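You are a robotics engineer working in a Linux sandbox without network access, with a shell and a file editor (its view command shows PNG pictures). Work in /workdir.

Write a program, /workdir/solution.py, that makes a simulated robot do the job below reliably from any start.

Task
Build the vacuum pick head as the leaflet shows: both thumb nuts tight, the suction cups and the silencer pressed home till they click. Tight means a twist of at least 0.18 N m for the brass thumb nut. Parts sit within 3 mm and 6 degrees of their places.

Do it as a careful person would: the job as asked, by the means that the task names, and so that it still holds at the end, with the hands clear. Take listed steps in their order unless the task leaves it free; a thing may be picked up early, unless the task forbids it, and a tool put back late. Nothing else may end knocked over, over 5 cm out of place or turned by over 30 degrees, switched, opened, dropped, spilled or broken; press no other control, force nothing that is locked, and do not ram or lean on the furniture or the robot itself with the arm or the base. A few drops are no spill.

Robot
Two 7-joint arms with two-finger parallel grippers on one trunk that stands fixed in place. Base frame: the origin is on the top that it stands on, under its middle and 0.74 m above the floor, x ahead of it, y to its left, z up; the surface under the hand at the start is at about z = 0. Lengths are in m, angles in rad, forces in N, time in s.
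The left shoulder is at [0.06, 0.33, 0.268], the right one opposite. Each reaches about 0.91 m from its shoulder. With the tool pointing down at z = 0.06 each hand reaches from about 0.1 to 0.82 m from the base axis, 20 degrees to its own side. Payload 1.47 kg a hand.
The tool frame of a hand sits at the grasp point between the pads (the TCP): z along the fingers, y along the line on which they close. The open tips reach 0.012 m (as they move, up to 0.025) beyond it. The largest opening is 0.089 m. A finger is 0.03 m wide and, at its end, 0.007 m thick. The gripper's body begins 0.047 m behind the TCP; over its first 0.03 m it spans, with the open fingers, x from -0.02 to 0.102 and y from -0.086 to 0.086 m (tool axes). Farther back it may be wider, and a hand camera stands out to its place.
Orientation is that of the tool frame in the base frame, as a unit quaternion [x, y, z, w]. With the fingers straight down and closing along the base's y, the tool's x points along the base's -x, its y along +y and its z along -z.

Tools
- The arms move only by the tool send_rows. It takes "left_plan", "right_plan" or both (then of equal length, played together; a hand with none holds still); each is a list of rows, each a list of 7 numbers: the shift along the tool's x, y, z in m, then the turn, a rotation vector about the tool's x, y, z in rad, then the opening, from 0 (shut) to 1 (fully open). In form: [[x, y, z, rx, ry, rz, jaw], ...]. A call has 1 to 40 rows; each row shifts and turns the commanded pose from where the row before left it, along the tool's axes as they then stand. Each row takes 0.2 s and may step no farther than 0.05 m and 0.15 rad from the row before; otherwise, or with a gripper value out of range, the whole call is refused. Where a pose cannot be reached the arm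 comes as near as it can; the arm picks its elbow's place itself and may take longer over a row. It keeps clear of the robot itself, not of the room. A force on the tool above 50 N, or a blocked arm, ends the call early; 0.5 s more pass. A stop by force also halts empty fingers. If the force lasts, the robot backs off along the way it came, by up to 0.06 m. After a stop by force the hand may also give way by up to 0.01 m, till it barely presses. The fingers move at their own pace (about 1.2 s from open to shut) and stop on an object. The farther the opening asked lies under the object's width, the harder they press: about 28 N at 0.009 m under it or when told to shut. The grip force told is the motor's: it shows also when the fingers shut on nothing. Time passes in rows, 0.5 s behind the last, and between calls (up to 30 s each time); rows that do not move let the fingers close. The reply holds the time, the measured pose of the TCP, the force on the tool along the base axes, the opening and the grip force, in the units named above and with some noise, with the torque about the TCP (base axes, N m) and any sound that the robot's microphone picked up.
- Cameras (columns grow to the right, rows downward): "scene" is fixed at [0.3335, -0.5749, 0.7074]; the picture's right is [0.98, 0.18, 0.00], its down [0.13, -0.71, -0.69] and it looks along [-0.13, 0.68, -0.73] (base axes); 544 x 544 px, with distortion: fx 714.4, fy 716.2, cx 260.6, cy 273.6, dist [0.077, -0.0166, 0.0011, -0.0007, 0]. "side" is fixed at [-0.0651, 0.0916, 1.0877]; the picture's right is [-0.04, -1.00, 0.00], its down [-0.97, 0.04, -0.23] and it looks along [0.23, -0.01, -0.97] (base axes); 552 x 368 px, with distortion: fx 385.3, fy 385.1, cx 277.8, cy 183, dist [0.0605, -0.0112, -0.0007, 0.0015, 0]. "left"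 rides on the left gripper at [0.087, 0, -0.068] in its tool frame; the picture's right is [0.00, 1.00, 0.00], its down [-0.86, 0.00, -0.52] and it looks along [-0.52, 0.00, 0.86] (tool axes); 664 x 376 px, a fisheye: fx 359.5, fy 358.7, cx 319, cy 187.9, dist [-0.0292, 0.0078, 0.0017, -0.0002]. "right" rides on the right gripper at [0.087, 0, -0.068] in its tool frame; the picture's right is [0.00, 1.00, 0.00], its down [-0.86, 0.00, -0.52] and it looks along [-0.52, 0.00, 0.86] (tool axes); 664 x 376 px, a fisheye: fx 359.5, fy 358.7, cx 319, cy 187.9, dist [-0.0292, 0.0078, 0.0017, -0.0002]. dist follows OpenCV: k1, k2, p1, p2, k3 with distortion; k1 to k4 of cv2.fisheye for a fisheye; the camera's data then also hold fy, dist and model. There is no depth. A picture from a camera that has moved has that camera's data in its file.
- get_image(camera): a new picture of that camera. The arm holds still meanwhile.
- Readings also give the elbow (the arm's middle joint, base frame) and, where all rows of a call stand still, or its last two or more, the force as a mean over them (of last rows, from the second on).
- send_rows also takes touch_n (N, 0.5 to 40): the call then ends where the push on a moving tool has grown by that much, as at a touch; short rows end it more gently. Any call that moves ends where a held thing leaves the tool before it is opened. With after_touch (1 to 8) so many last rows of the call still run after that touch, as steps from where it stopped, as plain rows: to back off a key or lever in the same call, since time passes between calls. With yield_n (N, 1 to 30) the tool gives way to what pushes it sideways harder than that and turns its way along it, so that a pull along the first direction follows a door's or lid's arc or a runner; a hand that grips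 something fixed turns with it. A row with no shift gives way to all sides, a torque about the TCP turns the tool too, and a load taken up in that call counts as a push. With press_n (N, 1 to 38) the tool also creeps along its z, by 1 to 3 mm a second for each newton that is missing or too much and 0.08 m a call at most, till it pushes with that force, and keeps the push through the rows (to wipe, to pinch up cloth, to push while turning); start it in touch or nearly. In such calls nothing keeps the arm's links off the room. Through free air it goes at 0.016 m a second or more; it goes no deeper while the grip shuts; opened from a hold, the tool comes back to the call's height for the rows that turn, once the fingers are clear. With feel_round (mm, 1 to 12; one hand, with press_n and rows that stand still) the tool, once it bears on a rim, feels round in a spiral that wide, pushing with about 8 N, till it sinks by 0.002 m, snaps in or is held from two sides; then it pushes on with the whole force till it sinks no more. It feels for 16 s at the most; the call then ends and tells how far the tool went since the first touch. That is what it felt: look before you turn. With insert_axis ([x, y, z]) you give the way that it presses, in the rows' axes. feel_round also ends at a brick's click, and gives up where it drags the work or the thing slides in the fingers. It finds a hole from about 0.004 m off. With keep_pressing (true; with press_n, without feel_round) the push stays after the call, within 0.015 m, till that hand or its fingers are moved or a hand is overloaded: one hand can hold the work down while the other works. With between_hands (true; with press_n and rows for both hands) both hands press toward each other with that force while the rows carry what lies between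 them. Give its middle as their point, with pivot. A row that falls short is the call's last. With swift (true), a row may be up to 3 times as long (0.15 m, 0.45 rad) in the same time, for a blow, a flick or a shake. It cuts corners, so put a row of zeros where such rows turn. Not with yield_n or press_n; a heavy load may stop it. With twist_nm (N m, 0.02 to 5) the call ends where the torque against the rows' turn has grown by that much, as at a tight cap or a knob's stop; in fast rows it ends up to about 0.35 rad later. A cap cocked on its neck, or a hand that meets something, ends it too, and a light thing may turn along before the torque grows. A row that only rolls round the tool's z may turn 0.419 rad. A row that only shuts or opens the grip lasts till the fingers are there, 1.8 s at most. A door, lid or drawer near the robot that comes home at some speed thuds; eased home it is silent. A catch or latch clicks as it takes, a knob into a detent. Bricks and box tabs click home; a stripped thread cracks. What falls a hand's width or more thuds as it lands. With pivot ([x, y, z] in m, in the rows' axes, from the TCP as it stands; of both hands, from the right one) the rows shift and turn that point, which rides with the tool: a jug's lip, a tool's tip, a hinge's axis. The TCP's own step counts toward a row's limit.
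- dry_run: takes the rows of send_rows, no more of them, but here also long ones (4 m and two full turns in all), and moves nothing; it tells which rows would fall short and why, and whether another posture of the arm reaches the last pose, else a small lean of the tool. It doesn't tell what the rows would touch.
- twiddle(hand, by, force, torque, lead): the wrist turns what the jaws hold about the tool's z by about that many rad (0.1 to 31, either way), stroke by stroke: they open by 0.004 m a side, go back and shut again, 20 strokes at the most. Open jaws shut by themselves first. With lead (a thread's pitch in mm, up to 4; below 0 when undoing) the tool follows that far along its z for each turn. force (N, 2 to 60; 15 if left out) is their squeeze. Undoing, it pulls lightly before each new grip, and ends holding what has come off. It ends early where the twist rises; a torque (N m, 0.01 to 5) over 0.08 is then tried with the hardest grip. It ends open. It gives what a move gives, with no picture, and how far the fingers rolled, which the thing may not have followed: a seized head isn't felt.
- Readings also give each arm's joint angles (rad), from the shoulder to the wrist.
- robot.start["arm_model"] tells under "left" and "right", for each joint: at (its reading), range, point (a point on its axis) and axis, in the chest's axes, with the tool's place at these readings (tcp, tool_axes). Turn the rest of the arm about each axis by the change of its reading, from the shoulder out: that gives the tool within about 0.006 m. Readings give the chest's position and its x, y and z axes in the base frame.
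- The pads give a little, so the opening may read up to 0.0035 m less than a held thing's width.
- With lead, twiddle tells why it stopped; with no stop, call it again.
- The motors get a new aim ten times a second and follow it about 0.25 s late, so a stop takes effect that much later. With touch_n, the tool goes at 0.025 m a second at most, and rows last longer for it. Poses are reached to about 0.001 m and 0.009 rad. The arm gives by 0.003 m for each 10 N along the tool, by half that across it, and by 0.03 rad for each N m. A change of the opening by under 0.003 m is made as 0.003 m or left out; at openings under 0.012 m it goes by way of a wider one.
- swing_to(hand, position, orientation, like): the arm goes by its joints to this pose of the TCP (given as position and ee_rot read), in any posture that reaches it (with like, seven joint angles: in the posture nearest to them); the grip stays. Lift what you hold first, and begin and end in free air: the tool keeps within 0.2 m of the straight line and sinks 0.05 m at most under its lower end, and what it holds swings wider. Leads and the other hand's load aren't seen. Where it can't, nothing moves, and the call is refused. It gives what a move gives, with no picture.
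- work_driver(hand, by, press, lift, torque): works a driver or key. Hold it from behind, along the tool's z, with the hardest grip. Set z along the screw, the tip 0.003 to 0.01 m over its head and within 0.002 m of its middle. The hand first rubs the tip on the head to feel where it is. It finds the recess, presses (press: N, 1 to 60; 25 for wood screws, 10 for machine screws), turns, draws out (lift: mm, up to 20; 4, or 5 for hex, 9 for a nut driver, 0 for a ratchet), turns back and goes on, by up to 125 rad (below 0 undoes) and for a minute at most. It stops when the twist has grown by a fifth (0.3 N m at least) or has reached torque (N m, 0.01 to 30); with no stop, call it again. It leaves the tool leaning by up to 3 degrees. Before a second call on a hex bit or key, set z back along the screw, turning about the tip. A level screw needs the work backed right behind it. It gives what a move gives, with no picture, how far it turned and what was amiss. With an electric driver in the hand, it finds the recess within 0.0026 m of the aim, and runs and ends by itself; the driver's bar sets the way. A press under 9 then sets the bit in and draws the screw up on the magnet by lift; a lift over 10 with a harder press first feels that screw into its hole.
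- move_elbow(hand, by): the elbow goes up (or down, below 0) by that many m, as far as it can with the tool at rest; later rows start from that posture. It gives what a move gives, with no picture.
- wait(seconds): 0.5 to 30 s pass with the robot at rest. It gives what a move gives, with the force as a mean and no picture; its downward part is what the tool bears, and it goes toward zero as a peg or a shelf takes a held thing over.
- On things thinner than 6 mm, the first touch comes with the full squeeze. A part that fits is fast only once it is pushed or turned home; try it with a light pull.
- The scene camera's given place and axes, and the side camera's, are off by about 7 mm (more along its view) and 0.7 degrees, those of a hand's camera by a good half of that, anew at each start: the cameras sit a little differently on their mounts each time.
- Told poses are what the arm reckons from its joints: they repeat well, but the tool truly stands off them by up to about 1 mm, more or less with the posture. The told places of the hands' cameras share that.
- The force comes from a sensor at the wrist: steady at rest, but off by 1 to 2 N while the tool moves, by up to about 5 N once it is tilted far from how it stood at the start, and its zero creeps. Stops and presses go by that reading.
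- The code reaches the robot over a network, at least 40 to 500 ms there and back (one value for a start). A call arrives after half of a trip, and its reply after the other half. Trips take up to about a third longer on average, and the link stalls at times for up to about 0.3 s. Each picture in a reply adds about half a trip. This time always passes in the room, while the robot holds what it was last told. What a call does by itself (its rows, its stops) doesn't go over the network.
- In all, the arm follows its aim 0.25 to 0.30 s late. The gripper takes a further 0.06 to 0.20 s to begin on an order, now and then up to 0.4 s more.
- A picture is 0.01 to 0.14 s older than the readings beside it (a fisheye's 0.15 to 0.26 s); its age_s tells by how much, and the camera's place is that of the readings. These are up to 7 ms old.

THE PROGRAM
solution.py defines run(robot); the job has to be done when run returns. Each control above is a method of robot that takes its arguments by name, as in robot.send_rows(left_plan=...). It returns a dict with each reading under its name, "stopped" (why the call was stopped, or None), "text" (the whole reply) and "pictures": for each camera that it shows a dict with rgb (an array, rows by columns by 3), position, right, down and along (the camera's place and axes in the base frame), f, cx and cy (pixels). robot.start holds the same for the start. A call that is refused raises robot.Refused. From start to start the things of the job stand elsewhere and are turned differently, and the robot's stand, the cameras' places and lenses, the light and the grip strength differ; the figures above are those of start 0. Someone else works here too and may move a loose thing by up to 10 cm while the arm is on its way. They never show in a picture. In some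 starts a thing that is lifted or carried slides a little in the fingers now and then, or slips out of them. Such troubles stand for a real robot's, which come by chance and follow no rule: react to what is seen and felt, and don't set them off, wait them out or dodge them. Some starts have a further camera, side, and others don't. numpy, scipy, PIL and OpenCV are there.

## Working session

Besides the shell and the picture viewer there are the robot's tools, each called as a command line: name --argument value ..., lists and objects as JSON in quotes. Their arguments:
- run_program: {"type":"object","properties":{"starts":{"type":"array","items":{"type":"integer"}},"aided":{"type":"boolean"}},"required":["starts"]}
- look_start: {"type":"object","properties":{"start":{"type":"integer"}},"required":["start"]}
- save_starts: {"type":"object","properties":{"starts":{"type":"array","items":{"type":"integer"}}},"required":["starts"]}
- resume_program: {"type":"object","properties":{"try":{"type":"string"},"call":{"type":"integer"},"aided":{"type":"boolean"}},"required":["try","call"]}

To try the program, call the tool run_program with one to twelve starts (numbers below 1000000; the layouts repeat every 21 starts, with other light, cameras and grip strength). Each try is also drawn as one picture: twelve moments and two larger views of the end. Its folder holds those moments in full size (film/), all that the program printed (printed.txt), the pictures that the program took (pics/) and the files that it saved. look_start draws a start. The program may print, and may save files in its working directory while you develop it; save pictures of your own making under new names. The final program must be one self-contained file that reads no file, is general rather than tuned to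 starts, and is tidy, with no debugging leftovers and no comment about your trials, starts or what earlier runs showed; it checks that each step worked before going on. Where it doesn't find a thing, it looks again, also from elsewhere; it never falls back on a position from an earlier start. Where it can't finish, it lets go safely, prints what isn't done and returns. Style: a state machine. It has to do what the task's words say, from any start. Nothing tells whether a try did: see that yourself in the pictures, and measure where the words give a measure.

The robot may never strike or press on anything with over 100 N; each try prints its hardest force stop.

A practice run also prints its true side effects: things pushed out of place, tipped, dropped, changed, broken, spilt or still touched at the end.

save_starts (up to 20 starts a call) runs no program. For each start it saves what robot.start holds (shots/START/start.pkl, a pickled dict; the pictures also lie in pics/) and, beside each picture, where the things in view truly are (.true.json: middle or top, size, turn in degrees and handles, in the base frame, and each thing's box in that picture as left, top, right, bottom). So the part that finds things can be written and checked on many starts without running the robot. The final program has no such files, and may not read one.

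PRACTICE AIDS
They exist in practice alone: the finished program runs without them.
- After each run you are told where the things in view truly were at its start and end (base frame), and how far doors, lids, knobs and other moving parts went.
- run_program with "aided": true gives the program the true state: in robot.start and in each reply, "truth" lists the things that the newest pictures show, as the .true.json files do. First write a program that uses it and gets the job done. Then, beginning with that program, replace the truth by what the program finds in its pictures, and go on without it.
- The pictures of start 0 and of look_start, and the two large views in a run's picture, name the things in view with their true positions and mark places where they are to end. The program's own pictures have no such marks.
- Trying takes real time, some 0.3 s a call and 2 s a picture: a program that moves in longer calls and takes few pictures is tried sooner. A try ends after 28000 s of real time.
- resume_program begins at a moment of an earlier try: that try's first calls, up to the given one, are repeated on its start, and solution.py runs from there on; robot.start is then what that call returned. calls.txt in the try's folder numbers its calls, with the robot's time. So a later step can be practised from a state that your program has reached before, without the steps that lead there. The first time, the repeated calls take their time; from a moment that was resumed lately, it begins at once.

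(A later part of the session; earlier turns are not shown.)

View /workdir/tmp/m.png

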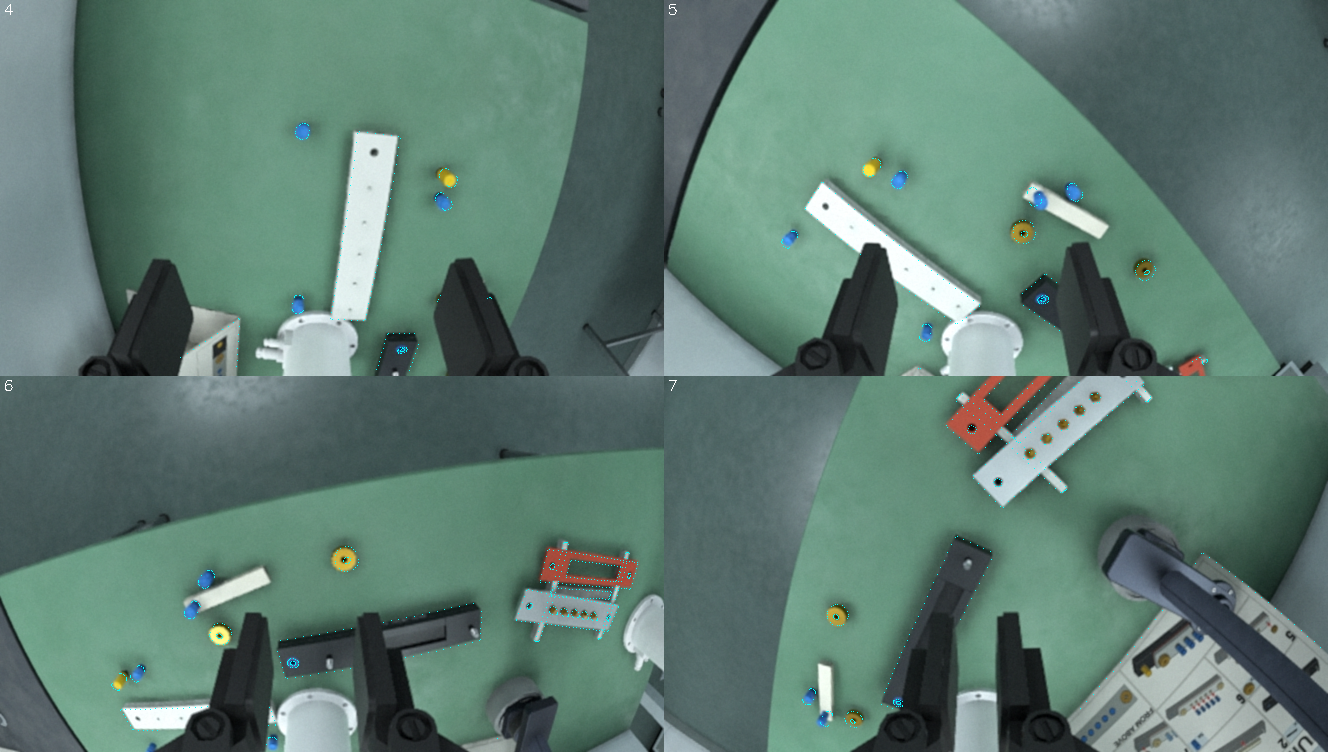

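```bash
cd /workdir; wc -l dev/*.py; cat dev/f_job.py
```

```text
   235 dev/a_head.py
   284 dev/b_things.py
   618 dev/c_sight.py
   575 dev/d_plan.py
    34 dev/e1.py
    12 dev/e2.py
    38 dev/e3.py
    39 dev/e4.py
   122 dev/e5.py
   162 dev/e_arms.py
   445 dev/f_job.py
    30 dev/x_drop.py
    13 dev/x_lift.py
    32 dev/x_post.py
    35 dev/x_survey.py
    69 dev/xlib.py
    69 dev/z_log.py
  2812 total


# ----------------------------------------------------------------- the job

SURVEY_STOPS = [(64, 0.014), (11, 0.03), (-42, 0.06), (-95, WIDEST)]  # headings, and openings for calibrating
LEAD, TIGHT = 0.00125, 0.3  # of the studs' thread, and the twist given to the nuts
PUSH = {CUP: 24, SILENCER: 26}
WEIGHT = {MANIFOLD: 6.6, PLATE: 2.4}
RUBS = rad([90, 0, 45, 135, 90])  # the ways in which a flat part that hangs is rubbed, from the manifold's length
MOST_TROUBLES, MOST_STEPS, SPARE_LOOKS = 14, 400, 4  # for each seat; the looks are for parts that can wait


class State(enum.Enum):
    SURVEY = enum.auto()    # look over the whole table and calibrate the hand cameras
    CHOOSE = enum.auto()    # decide on the next errand
    SEARCH = enum.auto()    # look elsewhere for a part that is missing
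    INSPECT = enum.auto()   # look from a new side at things for which no errand is found
    APPROACH = enum.auto()  # hover over the errand's part and look at it
    DRAG = enum.auto()      # draw a part that cannot be gripped out of its tight place
    GRASP = enum.auto()
    CARRY = enum.auto()     # bring the part over its target and look at both
    SET_DOWN = enum.auto()
    LAY_IN = enum.auto()    # a flat part
    INSERT = enum.auto()    # a round part
    PRESS = enum.auto()
    SCREW = enum.auto()
    RELEASE = enum.auto()   # let go, back off and see whether the part stays
    RECOVER = enum.auto()
    FINISH = enum.auto()
    END = enum.auto()


class Job:
    """The state machine. One arm works at a time; the other one is parked."""

    def __init__(self, robot):
        self.arms = {hand: Arm(robot, hand) for hand in HANDS}
        self.arm = self.arms["right"]
        self.world = self.planner = self.errand = self.view = None
        self.todo = list(SEATS)
        self.holding = self.retaken = False
        self.way_out = []  # poses that lead the hand from its work back into free air
        self.leads = {}    # for each missing kind, the places that have yet to be looked at
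        self.troubles = self.steps = self.looks = self.hovers = self.tries = 0

    def run(self):
        state = State.SURVEY
        while state is not State.END:
            self.steps += 1
            if self.troubles > MOST_TROUBLES or self.steps > MOST_STEPS:
                state = State.FINISH
            try:
                state = getattr(self, state.name.lower())()
            except Exception as trouble:
                print(f"{state.name}: {trouble}")
                self.troubles += 1
                state = State.END if state is State.FINISH else State.RECOVER
        print("Not done: " + ", ".join(seat.name for seat in self.todo) if self.todo else "The pick head is built.")

    # What the states share.

    @property
    def manifold(self):
        return next(iter(self.world.of_kind(MANIFOLD)), None)

    def snapshot(self, arm):
        """A picture with the pose, the opening and the parts of the robot that go with it."""
        picture, other = arm.picture(), self.arms[OTHER[arm.hand]]
        own = arm_at(arm.hand, arm.joints)[1][BEAD_LINK < 3]
        return picture, arm.tool, arm.opening, np.vstack([FIXED_BEADS, arm_beads(other.hand, other.joints), own])

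    def look(self):
        arm, errand = self.arm, self.errand
        self.view = View(*self.snapshot(arm), arm.mount, arm.tint)
        if self.holding:
            errand.thing.frame = arm.tool @ errand.hold
            found = fit_held(self.view, errand.thing)
            errand.thing.fresh = found.quality > 0.5
            if errand.thing.fresh and distance(found.frame, errand.thing.frame) > 0.0018 * errand.thing.kind.round:
                errand.thing.frame, errand.hold = found.frame, inverse(arm.tool) @ found.frame
        seat = next(iter(self.todo), None)
        self.world.look(self.view, [errand.thing] if self.holding else [], seat)
        fitted = self.manifold.fitted if self.manifold else {}
        if seat in fitted and not seat.kind.round and seat.is_home(fitted[seat]):
            self.tick_off(seat)

    def travel(self, hand, tool, goal=None):
        """Bring a hand to a pose; if it doesn't get there, the goal that this was for takes the blame."""
        if hand != self.arm.hand:
            self.travel(self.arm.hand, parked(self.arm.hand))
            self.arm = self.planner.arm = self.arms[hand]
        load = place_beads(self.errand.hold, self.errand.thing.beads()) if self.holding else NO_LOAD
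        try:
            self.arm.travel(self.planner.space(hand, self.world.things), tool, load)
        except Trouble as trouble:
            self.check_grip()
            self.blame(tool if goal is None else goal, trouble)
        self.check_grip()

    def descend(self, way, goal):
        """Go down to a goal by some poses, if the arm can; the same poses will lead it out again."""
        if not self.arm.reaches([*way, goal]):
            self.blame(goal, "the arm cannot go all the way down")
        self.way_out = way[::-1]
        self.arm.move(*way)

    def back_off(self):
        way, self.way_out = [tool for tool in self.way_out if tool[2, 3] > self.arm.aim[2, 3] + 0.001], []
        if way:
            self.arm.move(*way)

    def blame(self, tool, why):
        """Give up on a tool pose, so that the planner prefers others."""
        self.planner.failures.append((self.arm.hand, tool))
        raise Trouble(why)

    def check_grip(self):
        if self.holding and not self.arm.grips(self.errand.width):
            raise Trouble(f"the {self.errand.thing.kind.name} is not in the fingers")

    def short_of(self, height):
        """How far the held part's underside is above a height."""
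        return self.arm.tool[2, 3] - self.errand.place[2, 3] + self.errand.seat.home - height

    def come_to_entry(self, goal):
        """Bring the held part just above its seat, unless it has been taken up there."""
        seat, place = self.errand.seat, self.errand.place
        if not self.retaken:
            entry = withdrawn(place, seat.entry - seat.home + 0.007 + 0.005 * (not seat.kind.round), 0)
            self.descend([withdrawn(place), withdrawn(place, RISE, 0), entry], goal)
        self.way_out = [withdrawn(place, RISE, 0), withdrawn(place)]
        self.check_grip()

    def check_entry(self):
        seat = self.errand.seat
        self.check_grip()
        if self.short_of(max(seat.entry - 0.003, seat.sunk + 0.003)) > 0:
            self.tries += 1
            self.blame(self.errand.place, f"the {seat.kind.name} does not find its way in")

    def tick_off(self, seat):
        self.todo.remove(seat)
        self.manifold.fitted[seat] = seat.place
        self.troubles = self.steps = self.looks = 0
        self.planner.failures, self.planner.tried, self.leads = [], [], {}

    def lacking(self):
        """The kinds of which fewer are known than the job still needs, the most urgent first."""
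        fitted = self.manifold.fitted if self.manifold else {}
        needed = [MANIFOLD] + [seat.kind for seat in self.todo if seat not in fitted]
        return [kind for kind in dict.fromkeys(needed) if len(self.world.of_kind(kind)) < needed.count(kind)]

    # The states. Each returns the next one.

    def survey(self):
        for arm in self.arms.values():
            arm.move(shifted(arm.aim, max(HIGH - arm.aim[2, 3], 0.001) * UP))
        self.arm, other = sorted(self.arms.values(), key=lambda arm: arm.joints[0])
        views = []
        for arm, idle, stops in ((other, self.arm, SURVEY_STOPS), (self.arm, other, SURVEY_STOPS[::-1])):
            idle.travel(Space(idle.hand, [], arm.joints), parked(idle.hand))
            shots = []
            for heading, opening in stops:
                tool = around_base(arm.hand, 0.33, rad(heading + 7 * self.troubles), HIGH, rad(12))
                arm.travel(Space(arm.hand, [], idle.joints), tool)
                arm.grip(opening)
                shots.append(self.snapshot(arm))
            arm.tint = table_colour([shot[0] for shot in shots])
            seen = [View(*shot, MOUNT, arm.tint) for shot in shots]
            arm.mount = calibrate(seen)
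            for view in seen:
                view.aim(arm.mount)
            views += seen
        self.world = World(views)
        self.planner = Planner(self.world, self.arm)
        return State.CHOOSE

    def choose(self):
        if not self.todo:
            return State.FINISH
        self.leads = {kind: self.leads.get(kind) for kind in self.lacking()}
        seat, manifold = self.todo[0], self.manifold
        if not manifold or not (seat in manifold.fitted or self.world.of_kind(seat.kind)):
            kind = seat.kind if manifold else MANIFOLD
            if self.leads[kind] != []:
                return State.SEARCH
            print(f"No {kind.name} is to be found.")
            return State.FINISH
        if self.looks < SPARE_LOOKS and any(leads != [] for leads in self.leads.values()):
            self.looks += 1
            return State.SEARCH
        self.planner.daring = min(0.0005 * (self.troubles + self.hovers // 2), 0.004)
        errand = self.planner.next_errand(manifold, self.todo)
        if not errand:
            return State.INSPECT
        self.errand = errand
        hover = withdrawn(self.errand.pick)
        if not (self.view and self.errand.hand == self.arm.hand and alike(hover, self.view.tool)):
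            return State.APPROACH
        if not self.errand.thing.fresh:
            if self.errand.thing in self.world.loose() and self.troubles % 2:
                self.world.lose(self.errand.thing)
            self.blame(self.errand.pick, f"the {self.errand.thing.kind.name} does not show clearly")
        self.hovers = 0
        return State.DRAG if self.errand.hold is None else State.GRASP

    def search(self):
        kind = next(kind for kind, leads in self.leads.items() if leads != [])
        leads = self.leads[kind] = self.leads[kind] or self.planner.leads(kind)
        while leads:
            point, far = leads[0]
            vantage = self.planner.vantage(point, far)
            leads[:] = [(other, span) for other, span in leads if span != far or np.linalg.norm(other - point) > 0.05]
            if vantage:
                self.travel(*vantage)
                self.arm.grip(WIDEST)
                self.look()
                points = np.array([point] + [other for other, _ in leads])
                shown = self.view.shows(points, Solids.of(self.world.of_kind(*FLAT_KINDS)))[1:]
                leads[:] = [(other, span) for (other, span), seen in zip(leads, shown)
                            if not seen or np.linalg.norm(other - self.view.eye) > span + 0.16]
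                break
        return State.CHOOSE

    def inspect(self):
        seat = self.todo[0]
        things = self.world.of_kind(seat.kind) + [self.manifold] + self.planner.neighbours(self.manifold)
        del self.planner.failures[:len(self.planner.failures) // 3]
        vantage = self.planner.vantage(things[self.troubles % len(things)].middle, 0.14)
        if vantage:
            self.planner.failures.append(vantage)
            self.travel(*vantage)
            self.arm.grip(WIDEST)
        raise Trouble(f"no way is found to bring a {seat.kind.name} to its seat")

    def approach(self):
        self.hovers += 1
        if self.hovers % 8 == 0:
            self.blame(self.errand.pick, "no grasp stands up to a closer look")
        self.travel(self.errand.hand, withdrawn(self.errand.pick), self.errand.pick)
        self.arm.grip(self.errand.opening)
        self.look()
        return State.CHOOSE

    def drag(self):
        arm, errand = self.arm, self.errand
        way = errand.target[:3, 3] - errand.thing.frame[:3, 3]
        lowest = errand.pick[2, 3] - lowest_corner(errand.pick, 0.0) + 0.001
        self.planner.failures.append((arm.hand, errand.pick))
        arm.grip(0)
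        self.descend([withdrawn(errand.pick), withdrawn(errand.pick, 0.015, 0)], errand.pick)
        for _ in range(5):
            arm.lower(lowest, 6)
            arm.feel(shifted(arm.aim, way / 5), 15)
        errand.thing.frame = errand.target
        self.way_out = [withdrawn(arm.aim, RISE, 0), withdrawn(errand.pick)]
        self.back_off()
        arm.grip(errand.opening)
        self.look()
        return State.CHOOSE

    def grasp(self):
        arm, errand = self.arm, self.errand
        pick, kind = errand.pick, errand.thing.kind
        arm.grip(errand.opening)
        self.descend([withdrawn(pick), withdrawn(pick, 0), withdrawn(pick, 0, BACK / 2)], pick)
        if arm.feel(pick, 4) and distance(arm.tool, pick) > 0.002:
            self.blame(pick, f"the fingers met something above the {kind.name}")
        arm.grip(0)
        if not arm.grips(errand.width):
            self.blame(pick, f"the fingers shut on {arm.opening:.4f} m instead of the {kind.name}")
        errand.hold = shifted(errand.hold, carry(inverse(arm.tool), pick[:3, 3]) * [1, 0, 1])
        self.holding, self.retaken = True, errand.thing not in self.world.things
        self.tries, arm.clicked = 0, False
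        if self.retaken:
            height = self.manifold.fitted.pop(errand.seat)[2, 3]
            errand.target = shifted(arm.aim @ errand.hold, (errand.seat.home - height) * UP)
            return State.INSERT if kind.round else State.LAY_IN
        self.world.things.remove(errand.thing)
        clear = shifted(pick, escape(errand.thing))
        self.way_out = [withdrawn(pick, SKIM, 0), withdrawn(clear, SKIM, 0)] if distance(pick, clear) else []
        self.way_out += [withdrawn(clear, RISE if pick[2, 3] > 0.05 else LIFT, 0), withdrawn(clear)]
        self.back_off()
        self.check_grip()
        return State.CARRY

    def carry(self):
        self.tries, self.retaken = self.tries + 1, False
        if self.tries > 4 and self.errand.seat:
            self.errand = self.planner.renewed(replace(self.errand, seat=None, target=None), self.manifold)
        planned = self.errand.place
        self.travel(self.errand.hand, self.planner.lookout(self.errand), planned)
        self.look()
        self.errand = errand = self.planner.renewed(self.errand, self.manifold)
        if not alike(errand.place, planned):
            return State.CARRY
        if not errand.seat:
            return State.SET_DOWN
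        if not self.manifold.fresh:
            self.blame(planned, "the manifold does not show clearly")
        if errand.thing.kind.round:
            return State.INSERT
        if not errand.thing.fresh:
            self.tries += 2
            raise Trouble(f"the {errand.thing.kind.name} does not show in the fingers as it should")
        return State.LAY_IN

    def set_down(self):
        arm, place = self.arm, self.errand.place
        self.descend([withdrawn(place), withdrawn(place, LIFT, 0)], place)
        self.check_grip()
        if arm.feel(shifted(place, -0.003 * UP), 3, 0.003) and arm.tool[2, 3] > place[2, 3] + 0.002:
            arm.bear(3 + WEIGHT.get(self.errand.thing.kind, 0), leash=arm.tool[2, 3] - place[2, 3])
        if arm.tool[2, 3] > place[2, 3] + 0.008:
            self.errand.target = None
            self.blame(place, f"the {self.errand.thing.kind.name} met something above the table")
        return State.RELEASE

    def lay_in(self):
        arm, seat, place = self.arm, self.errand.seat, self.errand.place
        sunk = shifted(place, 0 if self.retaken else (seat.sunk - seat.home) * UP)
        sunk = above(sunk, seat.kind.width, MANIFOLD.top + 0.0005)
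        self.come_to_entry(sunk)
        for turn in RUBS:
            if not arm.lower(sunk[2, 3], 7):
                break
            self.check_grip()
            if self.short_of(seat.entry - 0.007) < 0:
                arm.circle_in()
            else:
                arm.rub(self.manifold.frame[:3, :3] @ about(2, turn)[:3, 0] * 0.003)
        else:
            self.check_entry()
        return State.RELEASE

    def insert(self):
        arm, seat, place = self.arm, self.errand.seat, self.errand.place
        sunk = shifted(place, (seat.sunk - seat.home) * UP)
        self.come_to_entry(sunk)
        if self.short_of(seat.sunk) > 0:
            arm.feel(shifted(sunk, -0.002 * UP), 3, 0.002)
        if self.short_of(seat.sunk) > 0.002:
            arm.bear(8)
            if self.short_of(seat.sunk) > 0.003:
                arm.feel_round(PUSH.get(seat.kind, 8))
            arm.bear(0)
        self.check_entry()
        if self.short_of(seat.sunk) > 0.003:
            return State.RELEASE
        return State.SCREW if seat.kind is NUT else State.PRESS

    def press(self):
        arm, seat = self.arm, self.errand.seat
        for more in (0, 9):
            if not arm.clicked:
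                arm.bear(PUSH[seat.kind] + more)
        arm.bear(0)
        if self.retaken and not arm.clicked:
            if not arm.bear(-4, leash=0.003):
                self.blame(self.errand.place, f"the {seat.kind.name} does not click and comes off")
            arm.bear(0)
        if arm.clicked or self.retaken:
            self.tick_off(seat)
        return State.RELEASE

    def screw(self):
        arm, errand, seat = self.arm, self.errand, self.errand.seat
        first, last = self.planner.stroke(arm, errand.opening)
        if last - first < 0.4:
            self.planner.failures.append((arm.hand, errand.place))
            return State.RELEASE
        free_turn = 2 * np.pi * self.short_of(seat.home) / LEAD
        lowest, turned = errand.place[2, 3], 0.0
        self.holding, self.way_out = False, [withdrawn(errand.place)]
        self.manifold.fitted[seat] = lifted(seat.sunk, seat.x)
        while turned < free_turn + 20:
            start, angle = arm.wrist, last - arm.wrist
            lead = np.clip(2 * np.pi * (arm.aim[2, 3] - lowest) / max(angle, 0.1), 0, LEAD)
            stopped = angle > 0.1 and arm.roll(angle, 0.4 if turned + angle < free_turn - 3 else 0.2, lead, twist_nm=0.12)
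            turned += max(arm.wrist - start, 0.3)
            for _ in range(10 * stopped):
                if arm.torque[2] > TIGHT or arm.wrist > last + 0.1:
                    break
                arm.roll(0.05, 0.025)
            if stopped and arm.torque[2] > 0.8 * TIGHT:
                self.tick_off(seat)
                return State.RELEASE
            arm.grip(NUT.width + 0.009)
            arm.roll(first - arm.wrist, 0.41)
            arm.grip(0)
            if not arm.grips(NUT.width):
                break
        raise Trouble("the thumb nut does not draw tight")

    def release(self):
        arm, errand = self.arm, self.errand
        thing, seat = errand.thing, errand.seat
        self.holding, self.way_out = False, [withdrawn(arm.aim, 0), withdrawn(arm.aim)]
        if not seat:
            thing.frame = stance(replace(thing, frame=errand.target)) if aslant(thing) else errand.target
            self.world.things.append(thing)
            self.planner.tried.append(thing.middle)
        elif seat in self.todo:
            self.manifold.fitted[seat] = lifted(max(self.short_of(0), seat.home + 0.004), seat.x)
        arm.grip(errand.opening)
        self.back_off()
        self.look()
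        if seat in self.todo:
            raise Trouble(f"the {seat.kind.name} is not home")
        return State.CHOOSE

    def recover(self):
        arm = self.arm
        arm.call("wait", seconds=0.5)
        if not self.planner:
            return State.SURVEY
        if self.holding and not arm.grips(self.errand.width):
            self.holding = False
            self.errand.thing.frame = arm.tool @ self.errand.hold
            self.world.lose(self.errand.thing)
        if not self.holding and arm.width == 0:
            arm.grip(max(self.errand.opening, arm.opening + 0.007))
        self.back_off()
        if self.holding:
            self.errand = self.planner.renewed(self.errand, self.manifold)
            return State.CARRY
        self.look()
        return State.CHOOSE

    def finish(self):
        arm = self.arm
        if self.holding:
            start = arm.aim
            arm.feel(shifted(start, -min(start[2, 3], 0.15) * UP), 3)
            self.holding, self.way_out = False, [withdrawn(arm.aim, 0), withdrawn(arm.aim)]
        if arm.width == 0:
            arm.grip(arm.opening + 0.01)
        self.back_off()
        if self.planner:
            self.travel(arm.hand, parked(arm.hand))
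        return State.END


def run(robot):
    Job(robot).run()
```

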